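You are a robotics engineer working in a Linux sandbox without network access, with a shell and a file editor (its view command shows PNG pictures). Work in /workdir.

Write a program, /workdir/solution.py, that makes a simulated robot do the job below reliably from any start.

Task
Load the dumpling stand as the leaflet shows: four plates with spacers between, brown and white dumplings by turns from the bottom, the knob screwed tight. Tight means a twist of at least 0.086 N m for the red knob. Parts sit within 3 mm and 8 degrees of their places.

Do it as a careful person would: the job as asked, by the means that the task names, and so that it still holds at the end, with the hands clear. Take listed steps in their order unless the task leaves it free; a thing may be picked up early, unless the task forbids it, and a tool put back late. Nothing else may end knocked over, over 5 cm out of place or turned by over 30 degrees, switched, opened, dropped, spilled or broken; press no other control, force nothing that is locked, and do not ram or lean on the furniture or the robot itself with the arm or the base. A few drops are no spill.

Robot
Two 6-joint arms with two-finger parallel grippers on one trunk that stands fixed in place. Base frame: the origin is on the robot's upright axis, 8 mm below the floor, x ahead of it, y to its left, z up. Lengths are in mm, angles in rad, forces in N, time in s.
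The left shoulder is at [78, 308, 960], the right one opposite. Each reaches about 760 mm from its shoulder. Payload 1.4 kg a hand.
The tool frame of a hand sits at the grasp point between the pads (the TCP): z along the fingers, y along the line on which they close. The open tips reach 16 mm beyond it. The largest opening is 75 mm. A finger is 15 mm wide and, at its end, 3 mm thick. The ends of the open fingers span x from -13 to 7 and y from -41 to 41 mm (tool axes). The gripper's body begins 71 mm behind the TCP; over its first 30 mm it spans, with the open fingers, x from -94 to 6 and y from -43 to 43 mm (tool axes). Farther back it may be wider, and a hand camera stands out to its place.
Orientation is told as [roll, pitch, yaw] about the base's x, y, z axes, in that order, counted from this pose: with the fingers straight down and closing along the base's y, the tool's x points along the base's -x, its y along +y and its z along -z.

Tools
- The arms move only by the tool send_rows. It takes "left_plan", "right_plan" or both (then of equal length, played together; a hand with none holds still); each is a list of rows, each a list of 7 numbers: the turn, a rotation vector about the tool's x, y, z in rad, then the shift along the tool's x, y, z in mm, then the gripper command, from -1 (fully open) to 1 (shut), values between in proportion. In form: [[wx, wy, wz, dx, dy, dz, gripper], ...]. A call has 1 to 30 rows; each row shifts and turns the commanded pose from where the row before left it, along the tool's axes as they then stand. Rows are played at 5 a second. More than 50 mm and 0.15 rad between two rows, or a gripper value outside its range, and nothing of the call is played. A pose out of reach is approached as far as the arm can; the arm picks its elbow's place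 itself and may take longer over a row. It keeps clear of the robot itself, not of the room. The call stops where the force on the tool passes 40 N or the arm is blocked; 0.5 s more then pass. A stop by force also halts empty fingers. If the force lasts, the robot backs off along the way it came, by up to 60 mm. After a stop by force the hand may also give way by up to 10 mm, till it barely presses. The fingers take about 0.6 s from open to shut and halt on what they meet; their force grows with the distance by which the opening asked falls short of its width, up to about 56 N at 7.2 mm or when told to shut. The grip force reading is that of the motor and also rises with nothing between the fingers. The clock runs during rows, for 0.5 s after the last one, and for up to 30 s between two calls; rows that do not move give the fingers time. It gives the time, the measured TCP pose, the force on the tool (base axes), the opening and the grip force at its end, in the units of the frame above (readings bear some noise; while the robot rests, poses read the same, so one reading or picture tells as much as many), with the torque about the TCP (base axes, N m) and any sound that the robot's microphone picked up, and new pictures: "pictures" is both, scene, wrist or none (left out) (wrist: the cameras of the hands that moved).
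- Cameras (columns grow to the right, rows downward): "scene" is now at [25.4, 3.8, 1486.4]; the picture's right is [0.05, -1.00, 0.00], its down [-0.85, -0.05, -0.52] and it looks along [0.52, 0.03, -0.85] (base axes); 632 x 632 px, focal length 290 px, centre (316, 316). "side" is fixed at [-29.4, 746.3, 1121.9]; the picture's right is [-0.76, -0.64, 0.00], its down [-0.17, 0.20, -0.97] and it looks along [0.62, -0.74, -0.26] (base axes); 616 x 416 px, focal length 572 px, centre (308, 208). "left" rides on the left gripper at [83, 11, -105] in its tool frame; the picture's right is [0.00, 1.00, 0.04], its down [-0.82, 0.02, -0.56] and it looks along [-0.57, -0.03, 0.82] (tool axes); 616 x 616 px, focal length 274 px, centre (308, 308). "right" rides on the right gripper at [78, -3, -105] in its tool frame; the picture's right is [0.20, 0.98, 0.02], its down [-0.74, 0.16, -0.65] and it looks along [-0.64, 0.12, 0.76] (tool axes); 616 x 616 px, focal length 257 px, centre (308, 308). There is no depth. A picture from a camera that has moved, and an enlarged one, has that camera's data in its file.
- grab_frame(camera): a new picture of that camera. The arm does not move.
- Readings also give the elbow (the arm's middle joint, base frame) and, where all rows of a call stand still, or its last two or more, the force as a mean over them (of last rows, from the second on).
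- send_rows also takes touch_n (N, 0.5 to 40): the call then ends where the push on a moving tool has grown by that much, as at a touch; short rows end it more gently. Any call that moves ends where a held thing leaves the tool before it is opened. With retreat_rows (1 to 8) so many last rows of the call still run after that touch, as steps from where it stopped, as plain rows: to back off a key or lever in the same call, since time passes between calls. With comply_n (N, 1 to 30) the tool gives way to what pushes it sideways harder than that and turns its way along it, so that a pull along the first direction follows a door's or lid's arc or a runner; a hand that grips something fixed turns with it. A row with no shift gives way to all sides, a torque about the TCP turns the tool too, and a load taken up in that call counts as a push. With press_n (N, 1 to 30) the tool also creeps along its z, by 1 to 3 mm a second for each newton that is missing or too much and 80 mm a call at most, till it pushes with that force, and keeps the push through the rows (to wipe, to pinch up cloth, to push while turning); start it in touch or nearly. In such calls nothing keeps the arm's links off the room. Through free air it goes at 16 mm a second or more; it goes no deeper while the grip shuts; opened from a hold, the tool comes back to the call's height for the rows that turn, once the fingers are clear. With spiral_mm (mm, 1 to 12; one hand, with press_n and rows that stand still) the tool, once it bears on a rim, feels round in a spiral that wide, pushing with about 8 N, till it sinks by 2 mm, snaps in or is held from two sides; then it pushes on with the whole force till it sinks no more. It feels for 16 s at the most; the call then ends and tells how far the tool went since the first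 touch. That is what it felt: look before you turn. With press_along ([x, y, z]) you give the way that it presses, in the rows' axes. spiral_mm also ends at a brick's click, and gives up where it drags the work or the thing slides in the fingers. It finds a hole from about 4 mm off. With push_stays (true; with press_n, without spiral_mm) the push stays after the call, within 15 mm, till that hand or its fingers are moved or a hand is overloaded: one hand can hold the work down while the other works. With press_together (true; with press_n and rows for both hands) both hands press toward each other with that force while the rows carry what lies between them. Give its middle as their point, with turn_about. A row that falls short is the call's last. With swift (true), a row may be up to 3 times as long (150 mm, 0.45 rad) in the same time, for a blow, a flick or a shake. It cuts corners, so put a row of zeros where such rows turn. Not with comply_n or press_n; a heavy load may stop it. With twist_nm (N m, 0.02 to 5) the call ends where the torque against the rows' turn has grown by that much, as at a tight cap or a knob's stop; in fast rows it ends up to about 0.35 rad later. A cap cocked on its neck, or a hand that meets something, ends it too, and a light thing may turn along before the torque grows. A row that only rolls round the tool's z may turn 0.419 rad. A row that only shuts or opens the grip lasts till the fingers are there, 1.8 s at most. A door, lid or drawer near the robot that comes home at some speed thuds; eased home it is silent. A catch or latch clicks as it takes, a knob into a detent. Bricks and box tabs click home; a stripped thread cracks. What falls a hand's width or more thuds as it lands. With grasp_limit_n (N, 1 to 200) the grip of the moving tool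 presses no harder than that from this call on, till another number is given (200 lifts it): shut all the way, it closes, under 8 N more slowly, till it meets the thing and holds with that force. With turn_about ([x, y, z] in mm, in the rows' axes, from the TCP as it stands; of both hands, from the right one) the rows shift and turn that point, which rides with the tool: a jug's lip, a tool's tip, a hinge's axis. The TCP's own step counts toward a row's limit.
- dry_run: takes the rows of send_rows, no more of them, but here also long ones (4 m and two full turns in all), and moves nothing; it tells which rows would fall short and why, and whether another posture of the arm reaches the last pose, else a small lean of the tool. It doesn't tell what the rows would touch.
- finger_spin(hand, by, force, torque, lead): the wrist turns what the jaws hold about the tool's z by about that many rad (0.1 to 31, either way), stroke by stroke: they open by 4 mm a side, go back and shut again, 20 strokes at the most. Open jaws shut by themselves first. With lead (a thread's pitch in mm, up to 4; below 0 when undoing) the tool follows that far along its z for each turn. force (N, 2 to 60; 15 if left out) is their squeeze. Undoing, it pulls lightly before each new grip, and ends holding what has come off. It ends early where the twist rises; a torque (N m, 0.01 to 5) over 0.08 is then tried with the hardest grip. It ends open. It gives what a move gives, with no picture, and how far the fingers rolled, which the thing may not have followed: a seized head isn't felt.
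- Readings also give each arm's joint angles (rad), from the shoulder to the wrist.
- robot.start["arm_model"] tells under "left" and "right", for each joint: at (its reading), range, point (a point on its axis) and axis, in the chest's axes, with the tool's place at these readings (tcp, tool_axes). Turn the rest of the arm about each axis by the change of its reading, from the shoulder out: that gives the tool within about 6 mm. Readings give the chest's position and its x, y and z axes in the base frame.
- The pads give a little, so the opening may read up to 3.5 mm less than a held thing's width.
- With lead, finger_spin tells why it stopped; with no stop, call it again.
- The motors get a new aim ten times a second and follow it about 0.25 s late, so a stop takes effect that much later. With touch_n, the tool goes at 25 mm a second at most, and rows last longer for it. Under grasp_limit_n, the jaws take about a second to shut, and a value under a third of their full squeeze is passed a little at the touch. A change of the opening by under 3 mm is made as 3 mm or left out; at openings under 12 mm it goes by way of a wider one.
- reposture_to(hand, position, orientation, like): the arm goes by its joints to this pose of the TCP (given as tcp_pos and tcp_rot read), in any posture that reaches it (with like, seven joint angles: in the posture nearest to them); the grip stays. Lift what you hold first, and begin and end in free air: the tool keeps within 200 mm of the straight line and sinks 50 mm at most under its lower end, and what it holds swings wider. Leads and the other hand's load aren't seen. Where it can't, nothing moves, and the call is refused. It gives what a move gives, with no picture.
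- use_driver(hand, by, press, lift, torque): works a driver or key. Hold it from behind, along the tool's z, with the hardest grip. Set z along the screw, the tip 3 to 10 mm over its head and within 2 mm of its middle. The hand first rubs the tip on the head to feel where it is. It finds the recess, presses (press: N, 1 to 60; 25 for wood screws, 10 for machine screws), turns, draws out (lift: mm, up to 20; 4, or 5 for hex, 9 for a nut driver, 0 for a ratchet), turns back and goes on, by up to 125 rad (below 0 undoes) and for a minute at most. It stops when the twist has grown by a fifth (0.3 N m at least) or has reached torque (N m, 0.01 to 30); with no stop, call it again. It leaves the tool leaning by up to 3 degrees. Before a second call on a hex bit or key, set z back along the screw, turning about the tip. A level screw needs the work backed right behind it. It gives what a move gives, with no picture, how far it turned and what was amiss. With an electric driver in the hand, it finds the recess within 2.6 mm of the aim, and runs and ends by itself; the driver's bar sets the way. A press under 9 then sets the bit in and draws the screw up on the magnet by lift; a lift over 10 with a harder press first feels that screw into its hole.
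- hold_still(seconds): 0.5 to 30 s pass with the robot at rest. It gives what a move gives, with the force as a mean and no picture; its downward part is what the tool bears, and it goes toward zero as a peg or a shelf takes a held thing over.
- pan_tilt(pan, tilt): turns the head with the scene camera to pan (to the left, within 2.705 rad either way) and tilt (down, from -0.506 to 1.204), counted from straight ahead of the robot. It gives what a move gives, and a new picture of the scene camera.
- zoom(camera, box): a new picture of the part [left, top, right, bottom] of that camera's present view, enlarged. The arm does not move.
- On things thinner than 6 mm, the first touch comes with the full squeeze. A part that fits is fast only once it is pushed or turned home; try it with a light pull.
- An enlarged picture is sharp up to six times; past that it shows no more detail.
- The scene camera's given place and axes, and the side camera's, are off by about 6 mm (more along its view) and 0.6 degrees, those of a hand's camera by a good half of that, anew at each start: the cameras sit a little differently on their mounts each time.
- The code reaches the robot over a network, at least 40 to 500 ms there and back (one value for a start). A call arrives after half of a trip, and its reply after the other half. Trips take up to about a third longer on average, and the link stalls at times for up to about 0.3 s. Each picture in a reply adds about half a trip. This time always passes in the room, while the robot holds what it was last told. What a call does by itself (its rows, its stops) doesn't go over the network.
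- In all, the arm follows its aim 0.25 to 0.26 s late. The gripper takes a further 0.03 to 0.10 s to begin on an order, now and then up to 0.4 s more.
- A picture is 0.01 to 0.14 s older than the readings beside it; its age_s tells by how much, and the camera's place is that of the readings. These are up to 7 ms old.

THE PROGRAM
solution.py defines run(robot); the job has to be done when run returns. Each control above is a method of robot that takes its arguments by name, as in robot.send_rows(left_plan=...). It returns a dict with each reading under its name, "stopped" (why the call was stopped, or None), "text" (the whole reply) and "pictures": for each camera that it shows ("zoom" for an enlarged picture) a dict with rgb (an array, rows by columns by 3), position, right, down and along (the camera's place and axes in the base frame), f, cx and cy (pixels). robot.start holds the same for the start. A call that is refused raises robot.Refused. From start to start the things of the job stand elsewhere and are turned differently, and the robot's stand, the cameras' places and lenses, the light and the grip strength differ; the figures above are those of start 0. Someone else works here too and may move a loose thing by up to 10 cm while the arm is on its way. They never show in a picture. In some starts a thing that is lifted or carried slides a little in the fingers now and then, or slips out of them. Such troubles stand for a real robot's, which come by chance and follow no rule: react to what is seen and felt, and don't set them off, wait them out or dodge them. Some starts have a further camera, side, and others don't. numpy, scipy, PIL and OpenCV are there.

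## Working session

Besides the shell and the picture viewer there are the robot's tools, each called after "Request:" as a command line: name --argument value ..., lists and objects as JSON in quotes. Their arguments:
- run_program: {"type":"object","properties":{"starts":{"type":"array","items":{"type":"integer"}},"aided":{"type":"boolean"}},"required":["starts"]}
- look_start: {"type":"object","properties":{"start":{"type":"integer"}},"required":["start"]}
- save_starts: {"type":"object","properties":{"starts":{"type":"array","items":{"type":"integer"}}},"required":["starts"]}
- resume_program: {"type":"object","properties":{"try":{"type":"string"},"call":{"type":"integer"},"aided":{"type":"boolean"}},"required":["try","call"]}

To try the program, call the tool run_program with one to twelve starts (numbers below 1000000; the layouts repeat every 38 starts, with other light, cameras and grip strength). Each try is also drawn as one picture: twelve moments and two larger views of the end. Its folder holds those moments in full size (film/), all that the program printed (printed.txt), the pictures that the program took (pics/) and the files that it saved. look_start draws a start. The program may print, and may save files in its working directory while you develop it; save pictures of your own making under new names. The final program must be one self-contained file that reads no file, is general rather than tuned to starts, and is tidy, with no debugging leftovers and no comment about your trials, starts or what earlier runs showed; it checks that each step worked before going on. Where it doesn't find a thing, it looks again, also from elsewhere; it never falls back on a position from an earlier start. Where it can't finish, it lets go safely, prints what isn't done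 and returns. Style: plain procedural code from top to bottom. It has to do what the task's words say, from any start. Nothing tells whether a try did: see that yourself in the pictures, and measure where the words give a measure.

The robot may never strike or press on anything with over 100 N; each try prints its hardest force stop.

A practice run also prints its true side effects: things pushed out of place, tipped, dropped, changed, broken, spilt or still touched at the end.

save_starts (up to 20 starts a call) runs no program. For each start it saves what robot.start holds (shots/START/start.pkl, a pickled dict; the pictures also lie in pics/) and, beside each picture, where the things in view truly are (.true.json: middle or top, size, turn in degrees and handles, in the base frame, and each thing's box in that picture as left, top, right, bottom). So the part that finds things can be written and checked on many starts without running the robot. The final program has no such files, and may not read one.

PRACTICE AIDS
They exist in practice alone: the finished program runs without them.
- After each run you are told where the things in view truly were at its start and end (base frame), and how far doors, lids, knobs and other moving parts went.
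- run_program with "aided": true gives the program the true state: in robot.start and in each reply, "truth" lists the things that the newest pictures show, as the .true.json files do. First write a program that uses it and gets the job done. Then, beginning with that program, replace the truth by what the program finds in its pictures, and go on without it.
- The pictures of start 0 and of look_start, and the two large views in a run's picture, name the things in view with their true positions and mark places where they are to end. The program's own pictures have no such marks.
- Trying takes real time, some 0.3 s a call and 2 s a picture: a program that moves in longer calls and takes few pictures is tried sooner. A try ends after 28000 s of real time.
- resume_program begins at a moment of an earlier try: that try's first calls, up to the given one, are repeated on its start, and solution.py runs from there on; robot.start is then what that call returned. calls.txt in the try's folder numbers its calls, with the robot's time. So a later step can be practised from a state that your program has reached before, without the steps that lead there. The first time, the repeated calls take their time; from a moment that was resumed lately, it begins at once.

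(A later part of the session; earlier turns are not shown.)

```bash
cd /workdir && ls && wc -l src/*.py && cat src/5_task.py
```

```text
C0.pkl
C13.pkl
C4.pkl
C8.pkl
V4.pkl
__pycache__
an.py
ba1.py
base.py
cal1.py
cal2.py
cal3.py
dev.py
dims.py
drift.py
ed.py
fake.py
fin.py
fin2.py
final.sh
fk.py
fl.py
fs.py
gs.py
kin.py
kn.sh
mk.sh
mont.py
mr.py
pics
replay.py
runs
shots
sm.sh
solution.py
src
src_v1
src_v2
src_v3
src_v4
src_v5
start0
sv.py
t1.py
t10.py
t2.py
t3.py
t4.py
t5.py
t6.py
t7.py
t8.py
t9.py
tr.sh
vis0.py
x1.py
  218 src/1_geometry.py
  178 src/2_model.py
  360 src/3_vision.py
  225 src/4_motion.py
  818 src/5_task.py
   61 src/9_dev.py
 1860 total


# ---------------------------------------------------------------- getting to know the scene

def park(robot, side):
    travel(robot, side, shift(230, 470 * SIDE[side], 1030) @ attitude(40 * DEG * SIDE[side], 15 * DEG))


def view(robot, side, point, distance, swing, tilt, other_at=()):
    """Brings an empty hand's camera to about that view of a point, clear of where the other hand is and will be."""
    around = surroundings(side, 75, other_at=[where(ARMS[OTHER[side]]), *other_at])
    options = []
    for far, aside, lean in itertools.product((0, 40, 80, 120, 160, -40), (0, -12, 12, -24, 24), (0, -10, 10, 20)):
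        T = (shift(*point) @ attitude(radial(side, point) - SIDE[side] * (swing + aside) * DEG, (tilt + lean) * DEG)
             @ shift(.34 * (distance + far) - 83, 0, 105 - .94 * (distance + far)))
        options.append((3 * clearance(around, T, 30) - abs(far) / 4 - abs(aside) - lean ** 2 / 10, T))
    ARMS[side]['grip'] = -1
    travel(robot, side, max(options, key=lambda option: option[0])[1])


def watch(robot, side, other_at=()):
    view(robot, side, on_rod(110 + 10 * len(tiers())), 350, 30, 42, other_at)


def doubt_stand(slack=2):
    """After a touch the stand may stand a little elsewhere, and its plates may have turned or tipped."""
    stand = MODEL['stand']
    T = where(stand)
    attach(stand, MODEL['board'], shift(*T[:2, 3], 0) @ turn(2, bearing(T[:3, 0])), [slack, slack, .7, .003, .003, .02])
    for plate in tiers():
        loosen(plate, np.array([.1, .1, .05, .01, .01, .02]) * (2.5 if plate is tiers()[-1] else 1))


def survey(robot):
    """Looks the table over with the arms aside, and finds every part that is not where it was."""
    stand = MODEL['stand']
    for side in SIDE:
        park(robot, side)
    regions = [np.array([480, y, 750]) for y in (0, 330, -330)]
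    pictures = [snap(robot, 'scene', region, 540) for region in regions]
    if LOADED and match(pictures[0], tiers()[-1])[0] < .55:
        doubt_stand(10)
        steps = range(-110, 111, 22)
        seek(pictures[0], stand, [shift(x, y, 0) for x in steps for y in steps], [stand] + LOADED[-5:])
        find_turn(pictures[0], tiers()[-1], -np.pi, np.pi)
    for part in PARTS:
        part.update(seen=False, doubts=0)
    for picture in pictures:
        study(picture)
    for part in parts(state='loose'):
        if not confirmed(part):
            part['state'] = 'missing'
    if LOADED:
        stand['state'] = 'loose'
    find_missing(pictures)
    for side, region in (('right', regions[0]), ('left', regions[0]), ('left', regions[1]), ('right', regions[2])):
        if parts(state='missing') and not held(side):
            view(robot, side, region, 350, 0, 10)
            picture = snap(robot, side, region, 540)
            study(picture)
            find_missing([picture])
            park(robot, side)
    find_tray(pictures)
    if stand['state'] == 'missing':
        raise RuntimeError('the stand is nowhere to be seen')


def find_turn(picture, node, low, high):
    """Finds how far, between two angles, the stand or its top plate has turned."""
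    loosen(node, [0, 0, 0, 0, 0, .06])
    moves = [turn(2, angle) for angle in np.linspace(low, high, int(abs(high - low) / (8 * DEG)) + 2)]
    plates = tiers()[-2:] if node is MODEL['stand'] else [node]
    seek(picture, node, moves, plates + [part for plate in plates for part in LOADED if part['on'] is plate])


def calibrate(robot):
    for side in SIDE:
        for offset, distance, swing, tilt in (((-40, 60, 0), 330, 0, 25), ((-60, 280, 0), 250, -30, 20),
                                              ((-40, -80, 0), 250, -25, 35), ((0, 120, 0), 230, 35, 40)):
            view(robot, side, on_rod(0) + np.multiply(offset, (1, SIDE[side], 1)), distance, swing, tilt)
            look(robot, [side])
        watch(robot, side)
        look(robot, [side])
    for part in parts(state='loose'):
        part['home'][:2] = middle(part)[:2]


# ---------------------------------------------------------------- choosing grips

PAD = shift(-1, 0, -10)
GRIP_HEIGHT = {'stand': 188.5, 'plate': 22, 'spacer': 19.5, 'dumpling': 18, 'knob': 34}
GRIP_WIDTH = {'stand': 8, 'plate': 18, 'spacer': 18, 'dumpling': 33.5, 'knob': 31}
GRIP_FORCE = {'stand': 200, 'plate': 40, 'spacer': 25, 'dumpling': .88, 'knob': 30}
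JAW_STEP, TOUCH = 3, .22
TILTS = {'stand': (55, 70, 85), 'plate': (54.5, 53, 50, 45, 30, 10), 'spacer': (54.5, 53, 50, 45, 30, 10),
         'dumpling': (45, 50, 40, 55, 30, 0), 'knob': (52, 57, 45, 30, 10)}
SWINGS = np.arange(-100, 101, 10) * DEG


def heading_of(T):
    return bearing(T[:3, 1]) - np.pi / 2


def gripping(part, heading, tilt):
    """The tool pose that has a part between the pads, the fingertips 8.5 mm lower but off its floor."""
    T = sized(where(part))
    point = apply(T, [0, 0, GRIP_HEIGHT[part['kind']]])
    if lean_of(where(part)) > 25 * DEG and part['kind'] != 'knob':
        point = middle(part) + [0, 0, 3]
    return shift(*point) @ shift(0, 0, 6 * (np.cos(tilt) + abs(np.sin(tilt))) - 8.5) @ attitude(heading, tilt) @ PAD


def placing(kind, in_hand, point, heading, lean=0):
    """The tool pose that rests a held part on a point, upright or with a lean toward the heading."""
    T = turn(2, heading) @ turn(1, lean)
    if abs(lean) > 10 * DEG:
        corners = apply(sized(T), np.vstack([body['corners'] for body in SOLIDS[kind]]))
        T = shift(*-corners[:, :2].mean(0), -corners[:, 2].min()) @ T
    return shift(*point) @ T @ turn(2, -heading_of(inv(in_hand))) @ inv(in_hand)


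def ease(around, poses, enough=10):
    """How good a set of poses is: by free room, by distance from the joints' limits and by a straight wrist."""
    room = min(clearance(around, T, enough) for T in poses)
    margin = min(joints_for(around['side'], T)[1] for T in poses)
    swing = wrap(heading_of(poses[0]) - radial(around['side'], poses[0][:3, 3]))
    score = room + 3 * min(room - 3, 0) + 15 * min(margin, .35) - 2 * swing ** 2
    return score + RNG.normal(0, max(MODEL['troubles'] - 1, 0)) if room > 0 else -np.inf


def spot(point, lift=35, lean=0):
    """A target: the point on which a part is to rest, from how high it comes down, and how it leans."""
    return {'point': point, 'lift': lift, 'lean': lean * DEG}


def best_heading(side, part, in_hand, target):
    """The score and the heading with which a part so held is best lowered onto a target."""
    kind, point = part['kind'], target['point']
    ignore = [part] + (LOADED if kind == 'stand' else tiers())
    around = surroundings(side, GRIP_WIDTH[kind] * MODEL['scale'] + 7, ignore=ignore, other_at=[])
    options = []
    for heading in radial(side, point) + SWINGS:
        T = placing(kind, in_hand, point, heading, target['lean'])
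        askew = wrap(bearing((T @ in_hand)[:3, 0]) - radial('right', point), 120 * DEG) * (kind == 'plate')
        options.append((ease(around, [T, raised(T, target['lift'])]) - 8 * abs(askew), heading))
    return max(options)


def best_grip(choices, targets):
    """The part, arm, heading, tilt and target that serve best, or None. What the tiers will hem in goes first."""
    best, found = -np.inf, None
    for part, side in itertools.product(choices, SIDE):
        kind = part['kind']
        around = surroundings(side, GRIP_WIDTH[kind] * MODEL['scale'] + 12, ignore=[part] + tiers() * on_stand(part))
        tilts, headings = TILTS[kind], radial(side, middle(part)) + SWINGS
        if lean_of(where(part)) > 25 * DEG:
            tilts, headings = range(-55, 56, 10), bearing(where(part)[:3, 2]) + np.array([0, np.pi])
        across = max(0, -SIDE[side] * (middle(part) - on_rod(0))[1] - 80) / 5
        urgent = 1.5 * max(0, 105 - norm(middle(part) - on_rod(0)))
        for tilt in np.array(tilts) * DEG:
            picks = [(ease(around, [T, raised(T, 30)]) + urgent - across - 6 * (tilt < 35 * DEG), heading, T)
                     for heading in headings for T in [gripping(part, heading, tilt)]]
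            for first, heading, T in sorted(picks, key=lambda pick: -pick[0])[:8 if kind == 'plate' else 2]:
                for target in targets if first + 15.3 > best else []:
                    score = first + best_heading(side, part, inv(T) @ where(part), target)[0]
                    if score > best:
                        best, found = score, (part, side, heading, tilt, target)
    trace('plan', best, found)
    return found


def on_stand(part):
    return bool(norm((middle(part) - on_rod(0))[:2]) < RADIUS['plate'] and middle(part)[2] > on_rod(25)[2])


def room_at(point, newcomer):
    """The distance from a point on the board to the nearest other loose part, less the overhang of a loaded stand."""
    def overhang(part):
        kinds = part['kind'], newcomer['kind']
        return ('stand' in kinds) * (12 if 'plate' in kinds else 23)

    return min([norm(point[:2] - middle(part)[:2]) - RADIUS[part['kind']] - overhang(part)
                for part in parts(state='loose') if part is not newcomer] + [999])


def free_places(part):
    """The nearest places that this part, or one as large, has left free."""
    homes = [apply(where(MODEL['board']), other['home']) for other in PARTS
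             if 'home' in other and RADIUS[other['kind']] >= RADIUS[part['kind']]]
    homes = [home for home in homes if room_at(home, part) > .9 * RADIUS[part['kind']]]
    return sorted(homes, key=lambda home: norm(home - middle(part)) + abs(home[0] - 400))[:4]


# ---------------------------------------------------------------- picking and placing

def forget(part):
    """Has a part looked for anew. At its old place only a hand's camera will be believed."""
    MODEL['vacant'].append(middle(part))
    part['state'] = 'missing'


def behold(robot, side, part):
    """Whether a part shows where it should: to a hand's camera or, if something is in the way, to the others."""
    part = tiers()[-1] if part is MODEL['stand'] and LOADED else part
    part['doubts'] = 0
    look(robot, [side])
    if not part['seen']:
        look(robot, [OTHER[side], 'scene'], middle(part), 300)
    return confirmed(part)


def squeeze(robot, side):
    """The grip force as a mean of several readings, more of them if there is any."""
    readings = [ARMS[side]['squeeze']]
    while len(readings) < (6 if max(readings) > TOUCH else 3):
        readings.append(take_readings(robot.hold_still(seconds=.5))[side + '_gripper_force'])
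    trace('note', 'squeeze', ARMS[side]['gap'] - 34.5 * MODEL['scale'], readings)
    return np.mean(readings)


def pinch(robot, side, width):
    """Takes a soft part by one least step of the jaws. It begins just clear of the part, as else it would dent it."""
    arm = ARMS[side]
    rest = [arm['q'] + arm['sag']] * 3

    def ask(gap):
        arm['grip'] = 1 - gap / 37.5
        with contextlib.suppress(RuntimeError):
            send(robot, side, rest, grasp_limit_n=200)

    begin = width + 3.8
    for attempt in range(9):
        ask(begin + JAW_STEP)
        ask(arm['gap'] - .72 * JAW_STEP)
        clear = squeeze(robot, side) < TOUCH
        begin = arm['gap'] + (-1 if clear else 1)
        if clear:
            ask(arm['gap'] - .72 * JAW_STEP)
            if squeeze(robot, side) > GRIP_FORCE['dumpling'] - .025 * attempt:
                return True
    return False


def clamp(robot, side, kind):
    """Shuts the fingers on a hard part, a second time if a stop has halted them. Gives whether they hold it."""
    arm, width = ARMS[side], GRIP_WIDTH[kind] * MODEL['scale']
    for _ in range(2):
        set_fingers(robot, side, 0, GRIP_FORCE[kind])
        trace('note', 'gap', arm['gap'], width, arm['squeeze'])
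        if arm['gap'] < width + 3 or arm['squeeze'] > 1:
            return .7 * width < arm['gap'] < width + 3
        set_fingers(robot, side, max(width + 15, arm['gap'] + 4))
    return False


def pick(robot, part, side, heading, tilt):
    arm, kind = ARMS[side], part['kind']
    width = GRIP_WIDTH[kind] * MODEL['scale']
    arm['grip'] = 1 - (width + 15) / 37.5
    T = gripping(part, heading, tilt)
    out = (way_out(surroundings(side, width + 15, ignore=[part]), T) - T)[:3, 3]

    def goal(share):
        return shift(*share * out) @ gripping(part, heading, tilt)

    travel(robot, side, goal(1))
    loosen(part, np.r_[2 * norm(where(part)[:2, :3], axis=0), 0, 0, .03])
    if not behold(robot, side, part):
        forget(part)
        raise RuntimeError(f'the {kind} is not where it was')
    if MODEL['troubles'] < 2 and any(other['doubts'] > 1.5 for other in parts(state='loose')):
        raise RuntimeError('something has been moved')
    glide(robot, side, goal(.45))
    settle(robot, side, goal(.45), 2, 3)
    glide(robot, side, raised(goal(0), 3), 4)
    behold(robot, side, part)
    settle(robot, side, goal(0), .9, .7)
    if not (pinch(robot, side, width) if kind == 'dumpling' else clamp(robot, side, kind)):
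        raise RuntimeError(f'the fingers did not get hold of the {kind}')
    in_hand = inv(where(arm)) @ where(part)
    in_hand = shift(0, -apply(sized(in_hand), [0, 0, GRIP_HEIGHT[kind]])[1], 0) @ in_hand
    attach(part, arm, in_hand, [1, 1, .7, .03, .03, .05]).update(state='held', side=side)
    glide(robot, side, raised(where(arm), 30))
    if kind == 'dumpling' and squeeze(robot, side) < TOUCH:
        raise RuntimeError('the dumpling has slipped out')
    picture = snap(robot, side)
    if kind == 'plate':
        seek(picture, part, [turn(2, angle * DEG) for angle in range(-24, 25, 6)], [part])
    study(picture)


def rest_on(part, parent):
    attach(part, parent, inv(where(parent)) @ where(part), [1.5, 1.5, 2, .04, .04, .05])['state'] = 'loose'


def let_go(robot, side):
    """Opens the fingers a little and draws them off."""
    set_fingers(robot, side, ARMS[side]['gap'] + 9)
    back_off(robot, side)


def back_off(robot, side):
    arm = ARMS[side]
    glide(robot, side, way_out(surroundings(side, arm['gap'], held(side)), where(arm)))


def stand_confirmed():
    bases = [MODEL['stand']] + tiers()[-1:]
    return any(map(confirmed, bases)) and all(base['doubts'] < 1.5 for base in bases)


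def sight(robot, side, part, point, width):
    """Measures a held part, which may have slid in the fingers, against the stand."""
    for slack in (1, 3, 6):
        loosen(part, slack * np.array([.7, .7, 1, .025, .025, .025]))
        loosen(MODEL['stand'], [slack - 1, slack - 1, 0, 0, 0, 0])
        look(robot, [side, OTHER[side]], point, width)
< truncated lines 382-555 >
...art['kind'], part['pose'], on_rod(stage), *hold), 3)
            if level(part) > stage + 12:
                break
        trace('note', 'lowered', level(part) - height)
        if level(part) < height + 7:
            return True
        dip(robot, side, -4)
        doubt_stand()
        sight(robot, side, part, middle(part), 260)
    return False


def thread(robot, kind, colour):
    """Lowers a plate or a spacer down the rod."""
    height = stack_height()
    side, part, hold = fetch(robot, kind, colour, spot(on_rod(height), ROD_TOP + 22 - height, -1))
    start_on_rod(robot, side, part, hold)
    lowered = lower_on_rod(robot, side, part, hold, height)
    drop_on_rod(part)
    let_go(robot, side)
    inspect(robot)
    trace('note', 'placed', part['seen'], part['pose'][:2, 3], level(part) - height, lean_of(part['pose']) / DEG)
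    if part['doubts'] > .5 or not (part['seen'] or lowered):
        raise RuntimeError(f'the {kind} does not sit on the stand')
    return part


def well_point(plate, index):
    return apply(sized(where(plate)) @ WELLS[index], [0, 0, WELL_FLOOR])


def off_place(part):
    """How far a part on the stand is from the middle of its well, or else from the rod."""
    places = [MODEL['scale'] * well[:2, 3] for well in WELLS] if part['kind'] == 'dumpling' else [0]
    return min(norm(part['pose'][:2, 3] - place) for place in places)


def well_angle(plate, index):
    """Where a well lies round the rod, counted from the side that faces the right arm."""
    return wrap(bearing(well_point(plate, index) - where(plate)[:3, 3]) - radial('right', on_rod(0)) - np.pi)


def poking(plate, angle, swing, tilt):
    """The right tool's pose that has its shut fingertips on the floor of a well at that angle."""
    toward = radial('right', on_rod(0))
    point = apply(shift(*where(plate)[:3, 3]) @ sized(turn(2, toward + angle)), [-WELL_RING - 5, 0, WELL_FLOOR])
    return shift(*point) @ attitude(toward + swing, tilt) @ shift(-6, 0, -15)


def plan_sweep(plate, sweep):
    """The swing and tilt of the hand for each angle of a sweep, changing gently and clear of rod and parts."""
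    around = surroundings('right', 0, ignore=LOADED, other_at=[])
    holds = np.array(list(itertools.product(range(-48, 49, 6), range(40, 56, 3)))) * DEG
    change = (((holds - holds[:, None]) / [14 * DEG, 8 * DEG]) ** 2).sum(2)
    costs, plans = np.zeros(len(holds)), [[]] * len(holds)
    for angle in sweep:
        room = np.array([clearance(around, raised(poking(plate, angle, *hold), 2)) for hold in holds])
        plans = [plans[before] + [hold] for before, hold in zip((costs + change).argmin(1), holds)]
        costs = (costs + change).min(1) + np.exp(np.minimum(10 - room, 40) / 2.5) + .3 * holds[:, 0] ** 2
    return np.array(plans[costs.argmin()])


def turn_plate(robot, plate, index, goal):
    """Turns the top plate with the right hand's shut fingertips in an empty well."""
    angle = well_angle(plate, index)
    sweep = np.linspace(*sorted([angle, goal]), int(abs(goal - angle) / (8 * DEG)) + 2)
    holds = plan_sweep(plate, sweep)

    def pose(at, height=0):
        return raised(poking(plate, at, *(np.interp(at, sweep, column) for column in holds.T)), height)

    watch(robot, 'left', [pose(at, height) for at in sweep for height in (0, 50)])
    ARMS['right']['grip'] = 1
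    travel(robot, 'right', pose(angle, 40))
    look(robot, SIDE, middle(plate), 200)
    if not plate['seen']:
        raise RuntimeError('the top plate is not where it was')
    glide(robot, 'right', pose(angle, 5), 5)
    settle(robot, 'right', pose(angle, 2), 2, 1.2)
    trace('note', 'drag', [round(min(clearance(surroundings('right', 0, ignore=LOADED), pose(a, h)) for a in np.linspace(angle, goal, 10))) for h in (2, 45)], (holds.T / DEG).round().astype(int).tolist())
    for _ in range(6):
        left = np.clip(goal - well_angle(plate, index), -70 * DEG, 70 * DEG)
        trace('note', 'turn left', left / DEG, 'slip', (angle - well_angle(plate, index)) / DEG)
        if abs(left) < 1.5 * DEG or abs(angle - well_angle(plate, index)) > 25 * DEG:
            break
        arc = np.linspace(angle, angle + left, int(abs(left) / (3 * DEG)) + 3)
        follow(robot, 'right', [pose(at) for at in np.r_[angle, angle, arc]], learn=0, push=.8)
        angle += left
        doubt_stand()
        picture = snap(robot, 'left', middle(plate), 200)
        find_turn(picture, plate, 0, left)
        study(picture)
    glide(robot, 'right', raised(where(ARMS['right']), 45))
    inspect(robot)
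    if not plate['seen']:
        raise RuntimeError('the top plate did not turn as it should')


def present_well(robot, plate):
    """Turns an empty well into reach; before the last dumpling, in line with the wells below."""
    empty = [i for i in range(3) if not any(part['on'] is plate and part['well'] == i for part in LOADED)]
    for _ in range(4):
        in_line = -60 * DEG + wrap(well_angle(tiers()[0], 0) + CREEP + 60 * DEG, 120 * DEG) * (len(tiers()) > 1)
        goal, allowed = np.clip(in_line, -72 * DEG, -48 * DEG), 10 * DEG
        if len(empty) == 1:
            goal = min(in_line + 120 * DEG * (in_line < -45 * DEG), 75 * DEG)
            allowed = (2.5 if len(tiers()) > 1 else 10) * DEG
        index = min(empty, key=lambda i: abs(well_angle(plate, i) - .3 * goal))
        if abs(well_angle(plate, index) - goal) < allowed or any(map(on_stand, parts(state='loose'))):
            break
        turn_plate(robot, plate, index, goal)
    return index


def set_in(robot, kind, colour):
    """Sets a dumpling into a well of the top plate."""
    plate = tiers()[-1]
    index = plate['next'] = plate['next'] if parts(state='held') else present_well(robot, plate)
    side, part, hold = fetch(robot, kind, colour, spot(well_point(plate, index)))

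    def goal(height):
        return placing(kind, part['pose'], well_point(plate, index) + [0, 0, height], *hold)

    travel(robot, side, goal(35))
    sight(robot, side, part, well_point(plate, index), 200)
    glide(robot, side, goal(6), 4)
    sight(robot, side, part, well_point(plate, index), 200)
    settle(robot, side, goal(1.8), .6, .9)
    rest_on(part, plate)
    part['pose'] = shift(*part['pose'][:2, 3], WELL_FLOOR)
    let_go(robot, side)
    inspect(robot)
    find_axis(snap(robot, side, middle(part), 200), part)
    trace('note', 'placed', part['seen'], off_place(part), part['pose'][2, 3], lean_of(part['pose']) / DEG)
    if not part['seen'] or off_place(part) > 2 + .1 * MODEL['troubles'] or lean_of(part['pose']) > 6 * DEG:
        raise RuntimeError('the dumpling does not sit in the middle of its well')
    part['well'] = index
    return part


# ---------------------------------------------------------------- the knob

TIGHT = .086
MOST_TURNS = 12


def set_knob(robot, kind, colour):
    side, knob, hold = fetch(robot, kind, colour, spot(on_rod(ROD_TOP - 8)))
    start_on_rod(robot, side, knob, hold)
    drop_on_rod(knob)
    let_go(robot, side)
    inspect(robot)
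    trace('note', 'placed', knob['seen'], knob['pose'][:3, 3], level(knob), lean_of(knob['pose']) / DEG)
    if not knob['seen']:
        raise RuntimeError('the knob does not sit on the rod')
    return knob


def plan_strokes(knob):
    """The arm, the tilt and the run of headings that turn the knob farthest clockwise in one stroke."""
    options = []
    for side, tilt in itertools.product(SIDE, np.arange(50, 76, 5) * DEG):
        around = surroundings(side, 60, ignore=[knob, MODEL['stand']], other_at=[])
        headings = radial(side, on_rod(0)) + np.arange(65, -66, -5) * DEG
        poses = [gripping(knob, heading, tilt) for heading in headings]
        free = [clearance(around, T) > 8 and margin > .15 and agility(q) > .36
                for T in poses for q, margin in [joints_for(side, T)]]
        for usable, group in itertools.groupby(zip(free, headings), key=lambda pair: pair[0]):
            stroke = [heading for _, heading in group]
            options.append((usable * len(stroke) - tilt, side, tilt, stroke))
    return max(options)[1:]


def turn_knob(robot, side, knob, path, push):
    """Turns the gripped knob under a push. Gives the angle by which the stand turned along, and the twist read."""
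    before = bearing(where(tiers()[-2])[:3, 0])
    reply = follow(robot, side, path, learn=0, push=push)
    doubt_stand()
    loosen(MODEL['stand'], [0, 0, 0, .01, .01, 0])
    loosen(knob, [.2, .2, .5, .005, .005, 0])
    picture = snap(robot, OTHER[side], on_rod(130), 280)
    find_turn(picture, MODEL['stand'], 0, wrap(heading_of(path[-1]) - heading_of(path[0])))
    study(picture)
    along = wrap(before - bearing(where(tiers()[-2])[:3, 0]))
    trace('note', 'knob turned', heading_of(path[-1]) / DEG, 'along', along / DEG, 'level', level(knob), 'lean', lean_of(where(MODEL['stand'])) / DEG, 'M', reply[side + '_moment'])
    return along, reply[side + '_moment'][2]


def grip_knob(robot, side, knob, heading, tilt):
    """Opens the fingers round the knob, swings them to a heading and shuts them."""
    set_fingers(robot, side, 60)
    swing = np.linspace(heading + wrap(heading_of(where(ARMS[side])) - heading), heading, 22)
    follow(robot, side, [gripping(knob, h, tilt) for h in swing])
    anchor(robot, side)
    doubt_stand()
    look(robot, SIDE, on_rod(130), 280)
    if not knob['seen']:
        raise RuntimeError('the knob is no longer on the rod')
    settle(robot, side, gripping(knob, heading, tilt), .9, 1.5)
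    if not clamp(robot, side, 'knob'):
        raise RuntimeError('the fingers did not get hold of the knob')


def screw_down(robot, knob):
    """Screws the knob onto the top plate's hub and on, until the twist drags the pressed-down stand along."""
    side, tilt, stroke = plan_strokes(knob)
    swing = stroke[0] - stroke[-1]
    trace('note', 'strokes', side, tilt / DEG, np.degrees(stroke)[[0, -1]])
    watch(robot, OTHER[side], [gripping(knob, heading, tilt) for heading in stroke[::2]])
    travel(robot, side, raised(gripping(knob, stroke[0], tilt), 20) @ shift(0, 0, -25))
    glide(robot, side, gripping(knob, stroke[0], tilt))
    dragged = firm = 0
    for n in range(int(MOST_TURNS * 2 * np.pi / swing)):
        grip_knob(robot, side, knob, stroke[0], tilt)
        trace('step', 20, n)
        path = [gripping(knob, heading, tilt) for heading in stroke]
        piece, push = (3, 7) if level(knob) < stack_height() + 1.6 else (13, 3)
        for first in range(0, len(path) - 1, piece):
            along, twist = turn_knob(robot, side, knob, path[first:first + piece + 1], push)
            flat = lean_of(where(MODEL['stand'])) < .7 * DEG
            dragged += along * (along > 2 * DEG and (flat or twist > 1.5 * TIGHT))
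            firm = firm + 1 if twist > 2 * TIGHT else firm * (twist > TIGHT)
            if dragged > 5 * DEG and level(knob) > stack_height() + 3:
                grip_knob(robot, side, knob, stroke[-1], tilt)
                turn_knob(robot, side, knob, [gripping(knob, heading, tilt) for heading in stroke[:-21:-1]], 0)
                raise RuntimeError('the knob jams above its seat')
            if firm > 1 and (min(along, dragged) > 3 * DEG or twist > 4.5 * TIGHT) or dragged > 25 * DEG:
                let_go(robot, side)
                return
    raise RuntimeError('the knob does not come tight')


# ---------------------------------------------------------------- the job

STEPS = [step for colour in ('brown', 'white', 'brown', 'white')
         for step in [('plate', 'steel')] + [('dumpling', colour)] * 3 + [('spacer', 'black')]]
STEPS[-1] = ('knob', 'red')
TRIES = 8


def free_hands(robot):
    """Feels what the hands still hold, lets go of what is on the rod, and draws back from what is near."""
    for side, arm in ARMS.items():
        anchor(robot, side)
        for part in held(side):
            lost = squeeze(robot, side) < TOUCH if part['kind'] == 'dumpling' else not clamp(robot, side, part['kind'])
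            if over_rod(part) and MODEL['stand']['doubts'] < 1.5 and (lost or level(part) < ROD_TOP - 3):
                drop_on_rod(part)
            elif lost:
                rest_on(part, MODEL['board'])
                part['state'] = 'missing'
        if arm['gap'] < 40 and not held(side):
            set_fingers(robot, side, arm['gap'] + 9)
        if clearance(surroundings(side, arm['gap']), where(arm)) < 15:
            back_off(robot, side)


def recover(robot):
    free_hands(robot)
    if MODEL['stand']['state'] == 'held':
        put_back(robot, MODEL['stand'])
    doubt_stand()
    survey(robot)


def persist(robot, action, *details):
    """Does a step. After a mishap it frees the hands, looks where everything is, and does it again."""
    for troubles in range(TRIES):
        MODEL['troubles'] = troubles
        trace('step', len(LOADED), *details)
        try:
            if troubles or any(part['doubts'] > 2 for part in parts(state='loose')):
                recover(robot)
            return action(robot, *details)
        except (RuntimeError, ValueError, robot.Refused) as trouble:
            trace('note', 'TROUBLE', trouble, '' if isinstance(trouble, RuntimeError) else traceback.format_exc())
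            reason = str(trouble)
    raise RuntimeError(reason)


def add_part(robot, kind, colour):
    make_room(robot)
    if kind == 'dumpling':
        part = set_in(robot, kind, colour)
    elif kind == 'knob':
        part = left_on_rod(robot, kind) or set_knob(robot, kind, colour)
        screw_down(robot, part)
    else:
        part = left_on_rod(robot, kind) or thread(robot, kind, colour)
    part['state'] = 'placed'
    LOADED.append(part)
    MODEL['vacant'].clear()


def load(robot):
    for step in STEPS[len(LOADED):]:
        persist(robot, add_part, *step)
    persist(robot, inspect)
    for part in LOADED:
        trace('note', 'final', nm(part), part['seen'], part['doubts'], off_place(part), lean_of(where(part)) / DEG)
        if part['doubts'] > 2 or off_place(part) > 3:
            print(f"Not sure: a {part['colour']} {part['kind']} may be out of its place.")


def withdraw(robot):
    """Puts down what is held and takes the hands clear."""
    free_hands(robot)
    for part in parts(state='held'):
        put_back(robot, part)
    for side in SIDE:
        park(robot, side)


def run(robot):
    build_model(robot.start)
    picture = take_readings(robot.pan_tilt(pan=0, tilt=1))['pictures']['scene']
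    attach(CAMERAS['scene'], None, read_camera(picture), [5, 5, 8, .01, .01, .01])
    try:
        persist(robot, survey)
        persist(robot, calibrate)
        load(robot)
    except RuntimeError as trouble:
        undone = ', '.join(f'{colour} {kind}' for kind, colour in STEPS[len(LOADED):])
        print(f"Stopped, as {trouble}. Not done: {undone or 'the last check'}.")
    try:
        withdraw(robot)
    except (RuntimeError, ValueError, robot.Refused) as trouble:
        print(f'The hands may not be clear: {trouble}.')
```

```bash
cd /workdir && sed -n 305,490p src/5_task.py
```

```text
def stand_confirmed():
    bases = [MODEL['stand']] + tiers()[-1:]
    return any(map(confirmed, bases)) and all(base['doubts'] < 1.5 for base in bases)


def sight(robot, side, part, point, width):
    """Measures a held part, which may have slid in the fingers, against the stand."""
    for slack in (1, 3, 6):
        loosen(part, slack * np.array([.7, .7, 1, .025, .025, .025]))
        loosen(MODEL['stand'], [slack - 1, slack - 1, 0, 0, 0, 0])
        look(robot, [side, OTHER[side]], point, width)
        if confirmed(part) and stand_confirmed():
            return
    raise RuntimeError(f"the held {part['kind']} or the stand is not where it should be")


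def set_down(robot, side, part, target):
    """Puts the held part down on the board."""
    heading = best_heading(side, part, part['pose'], target)[1]
    goal = placing(part['kind'], part['pose'], target['point'], heading, target['lean'])
    travel(robot, side, raised(goal, 35))
    loosen(part, [1, 1, 1, .03, .03, .03])
    look(robot, [side])
    goal = placing(part['kind'], part['pose'], target['point'], heading, target['lean'])
    glide(robot, side, raised(goal, 8), 4)
    settle(robot, side, raised(goal, 3), 3, 1)
    dip(robot, side, 4)
    rest_on(part, MODEL['board'])
    let_go(robot, side)
    MODEL['vacant'].clear()
    if target['lean']:
        part['state'] = 'missing'


def set_aside(robot, choices):
    """Stands a part up at a free place, or at least lays it there, for a better grip the next time."""
    for leans, part in itertools.product(((0,), (22, -22), (90, -90)), choices):
        allowed = part['kind'] == 'dumpling' or leans[0] == 0 or (leans[0] == 90 and part['kind'] != 'plate')
        grip = allowed and best_grip([part], [spot(point, lean=lean) for point in free_places(part) for lean in leans])
        if grip:
            pick(robot, *grip[:4])
            set_down(robot, grip[1], part, grip[4])
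            survey(robot)
            return
    for part in choices:
        forget(part)
    raise RuntimeError(f"no {choices[0]['kind']} can be reached")


def make_room(robot):
    """Moves the stand, as little as will do, if it is out of an arm's reach or hemmed in."""
    stand = MODEL['stand']

    def fits(point, spare):
        far = max(norm(point[:2] - where(arm['on'])[:2, 3]) for arm in ARMS.values())
        rim = norm(MODEL['tray'][:, :2] - point[:2], axis=1).min(initial=999)
        return (far < 668 - spare and point[0] < stand['home'][0] + 40 - spare
                and room_at(point, stand) > 58 + spare and (rim > 62 or spare <= 0))

    leeway = max(0, 22 - 5 * MODEL['troubles']) if LOADED or parts(state='held') else 0
    if not (fits(on_rod(0), -leeway) or any(map(on_stand, parts(state='loose')))):
        for part in parts(state='held'):
            put_back(robot, part)
            survey(robot)
        steps = sorted(itertools.product(range(-160, 101, 5), range(-120, 121, 5), [0]), key=norm)
        points = (on_rod(0) + step for spare in (10, 3) for step in steps if fits(on_rod(0) + step, spare))
        grip = best_grip([stand], [spot(point) for point in itertools.islice(points, 1)])
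        if grip:
            pick(robot, *grip[:4])
            set_down(robot, grip[1], stand, grip[4])
            inspect(robot, 5)


def inspect(robot, slack=2):
    """Looks at the stand with both hands."""
    for side in sorted(SIDE, key=lambda side: norm(where(ARMS[side])[:2, 3] - on_rod(0)[:2])):
        watch(robot, side)
    doubt_stand(slack)
    for part in parts(kind='dumpling', state='placed'):
        loosen(part, [.5, .5, 0, 0, 0, 0])
    look(robot, SIDE, on_rod(95), 260)
    for plate in (tiers() + threaded('plate'))[-1:]:
        if not plate['seen']:
            find_turn(snap(robot, 'left', middle(plate), 200), plate, -np.pi, np.pi)
            look(robot, SIDE, on_rod(95), 260)


def fetch(robot, kind, colour, target):
    """Gets such a part into a hand so that it can go to the target. Gives arm, part, and heading and lean."""
    for _ in range(5):
        for part in parts(state='held'):
            options = []
            for lean in target['lean'] + np.array([0, .03, -.03]):
                score, heading = best_heading(part['side'], part, part['pose'], dict(target, lean=lean))
                options.append((score - 100 * abs(lean), heading, lean))
            score, *hold = max(options)
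            trace('note', 'hold', score, np.degrees(hold), 'tilt', 180 - lean_of(part['pose']) / DEG)
            if score > -np.inf:
                T = placing(kind, part['pose'], target['point'], *hold)
                watch(robot, OTHER[part['side']], [raised(T, up) for up in np.linspace(0, target['lift'] + 20, 4)])
                return part['side'], part, hold
            put_back(robot, part)
            survey(robot)
        choices = parts(kind=kind, colour=colour, state='loose')
        choices = [part for part in choices if on_stand(part)] or choices
        if not choices:
            raise RuntimeError(f'no further {colour} {kind} is to be seen')
        for side in SIDE:
            watch(robot, side)
            anchor(robot, side)
        grip = best_grip(choices, [target])
        if grip:
            pick(robot, *grip[:4])
        else:
            set_aside(robot, choices)
    raise RuntimeError(f'no {kind} can be brought to the stand')


def put_back(robot, part):
    targets = [spot(point, lean=lean) for point in free_places(part) for lean in (0, 90, -90)]
    set_down(robot, part['side'], part, max(targets, key=lambda target: best_heading(
        part['side'], part, part['pose'], target)[0] - 30 * abs(target['lean'])))


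# ---------------------------------------------------------------- loading the stand

CREEP = 2.5 * DEG  # a plate is dragged clockwise by about this much when the part above it is turned


def level(part):
    return apply(inv(sized(where(MODEL['stand']))), where(part)[:3, 3])[2]


def over_rod(part):
    return part['kind'] != 'stand' and norm(where(part)[:3, 3] - on_rod(level(part))) < 6


def stack_height():
    return COLLAR_TOP + sum(HEIGHT[part['kind']] for part in LOADED if part['kind'] in ('plate', 'spacer'))


def drop_on_rod(part):
    """Notes that a part which has left the fingers on the rod should have slid down to its seat."""
    knob = part['kind'] == 'knob'
    turned = bearing((inv(where(MODEL['stand'])) @ where(part))[:3, 0])
    seat = shift(0, 0, (ROD_TOP - 8 if knob else stack_height()) * MODEL['scale']) @ turn(2, turned)
    attach(part, MODEL['stand'], seat, [.4, .4, 1 + knob, .02, .02, .08]).update(state='loose', doubts=0)


def left_on_rod(robot, kind):
    """The part that an interrupted step has already got onto the rod, or None."""
    for part in threaded(kind):
        inspect(robot)
        if not part['seen']:
            part['state'] = 'missing'
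            raise RuntimeError(f'the {kind} is not on the rod')
        return part
    return None


def start_on_rod(robot, side, part, hold):
    """Brings the held part's hole over the rod's tip, and feels that it goes on."""
    def goal(height):
        return placing(part['kind'], part['pose'], on_rod(ROD_TOP + height), *hold)

    travel(robot, side, goal(22))
    sight(robot, side, part, on_rod(130), 280)
    for _ in range(5):
        settle(robot, side, goal(7), .9, 2)
        sight(robot, side, part, on_rod(ROD_TOP), 170)
        settle(robot, side, goal(2.5), .5, 1.5)
        dip(robot, side, 17)
        trace('note', 'dip', level(part) - ROD_TOP, (where(part)[:3, 3] - on_rod(ROD_TOP))[:2])
        if level(part) < ROD_TOP - (5 if part['kind'] == 'knob' else 8) and over_rod(part):
            return
        dip(robot, side, -16)
        doubt_stand()
    raise RuntimeError(f"the {part['kind']} does not go onto the rod")


def lower_on_rod(robot, side, part, hold, height):
    """Guides the held part down the rod, easing it where it jams. Gives whether it got to that height."""
    for _ in range(3):
        for stage in np.linspace(level(part), height + 1, int(abs(level(part) - height) / 32) + 2)[1:]:
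```

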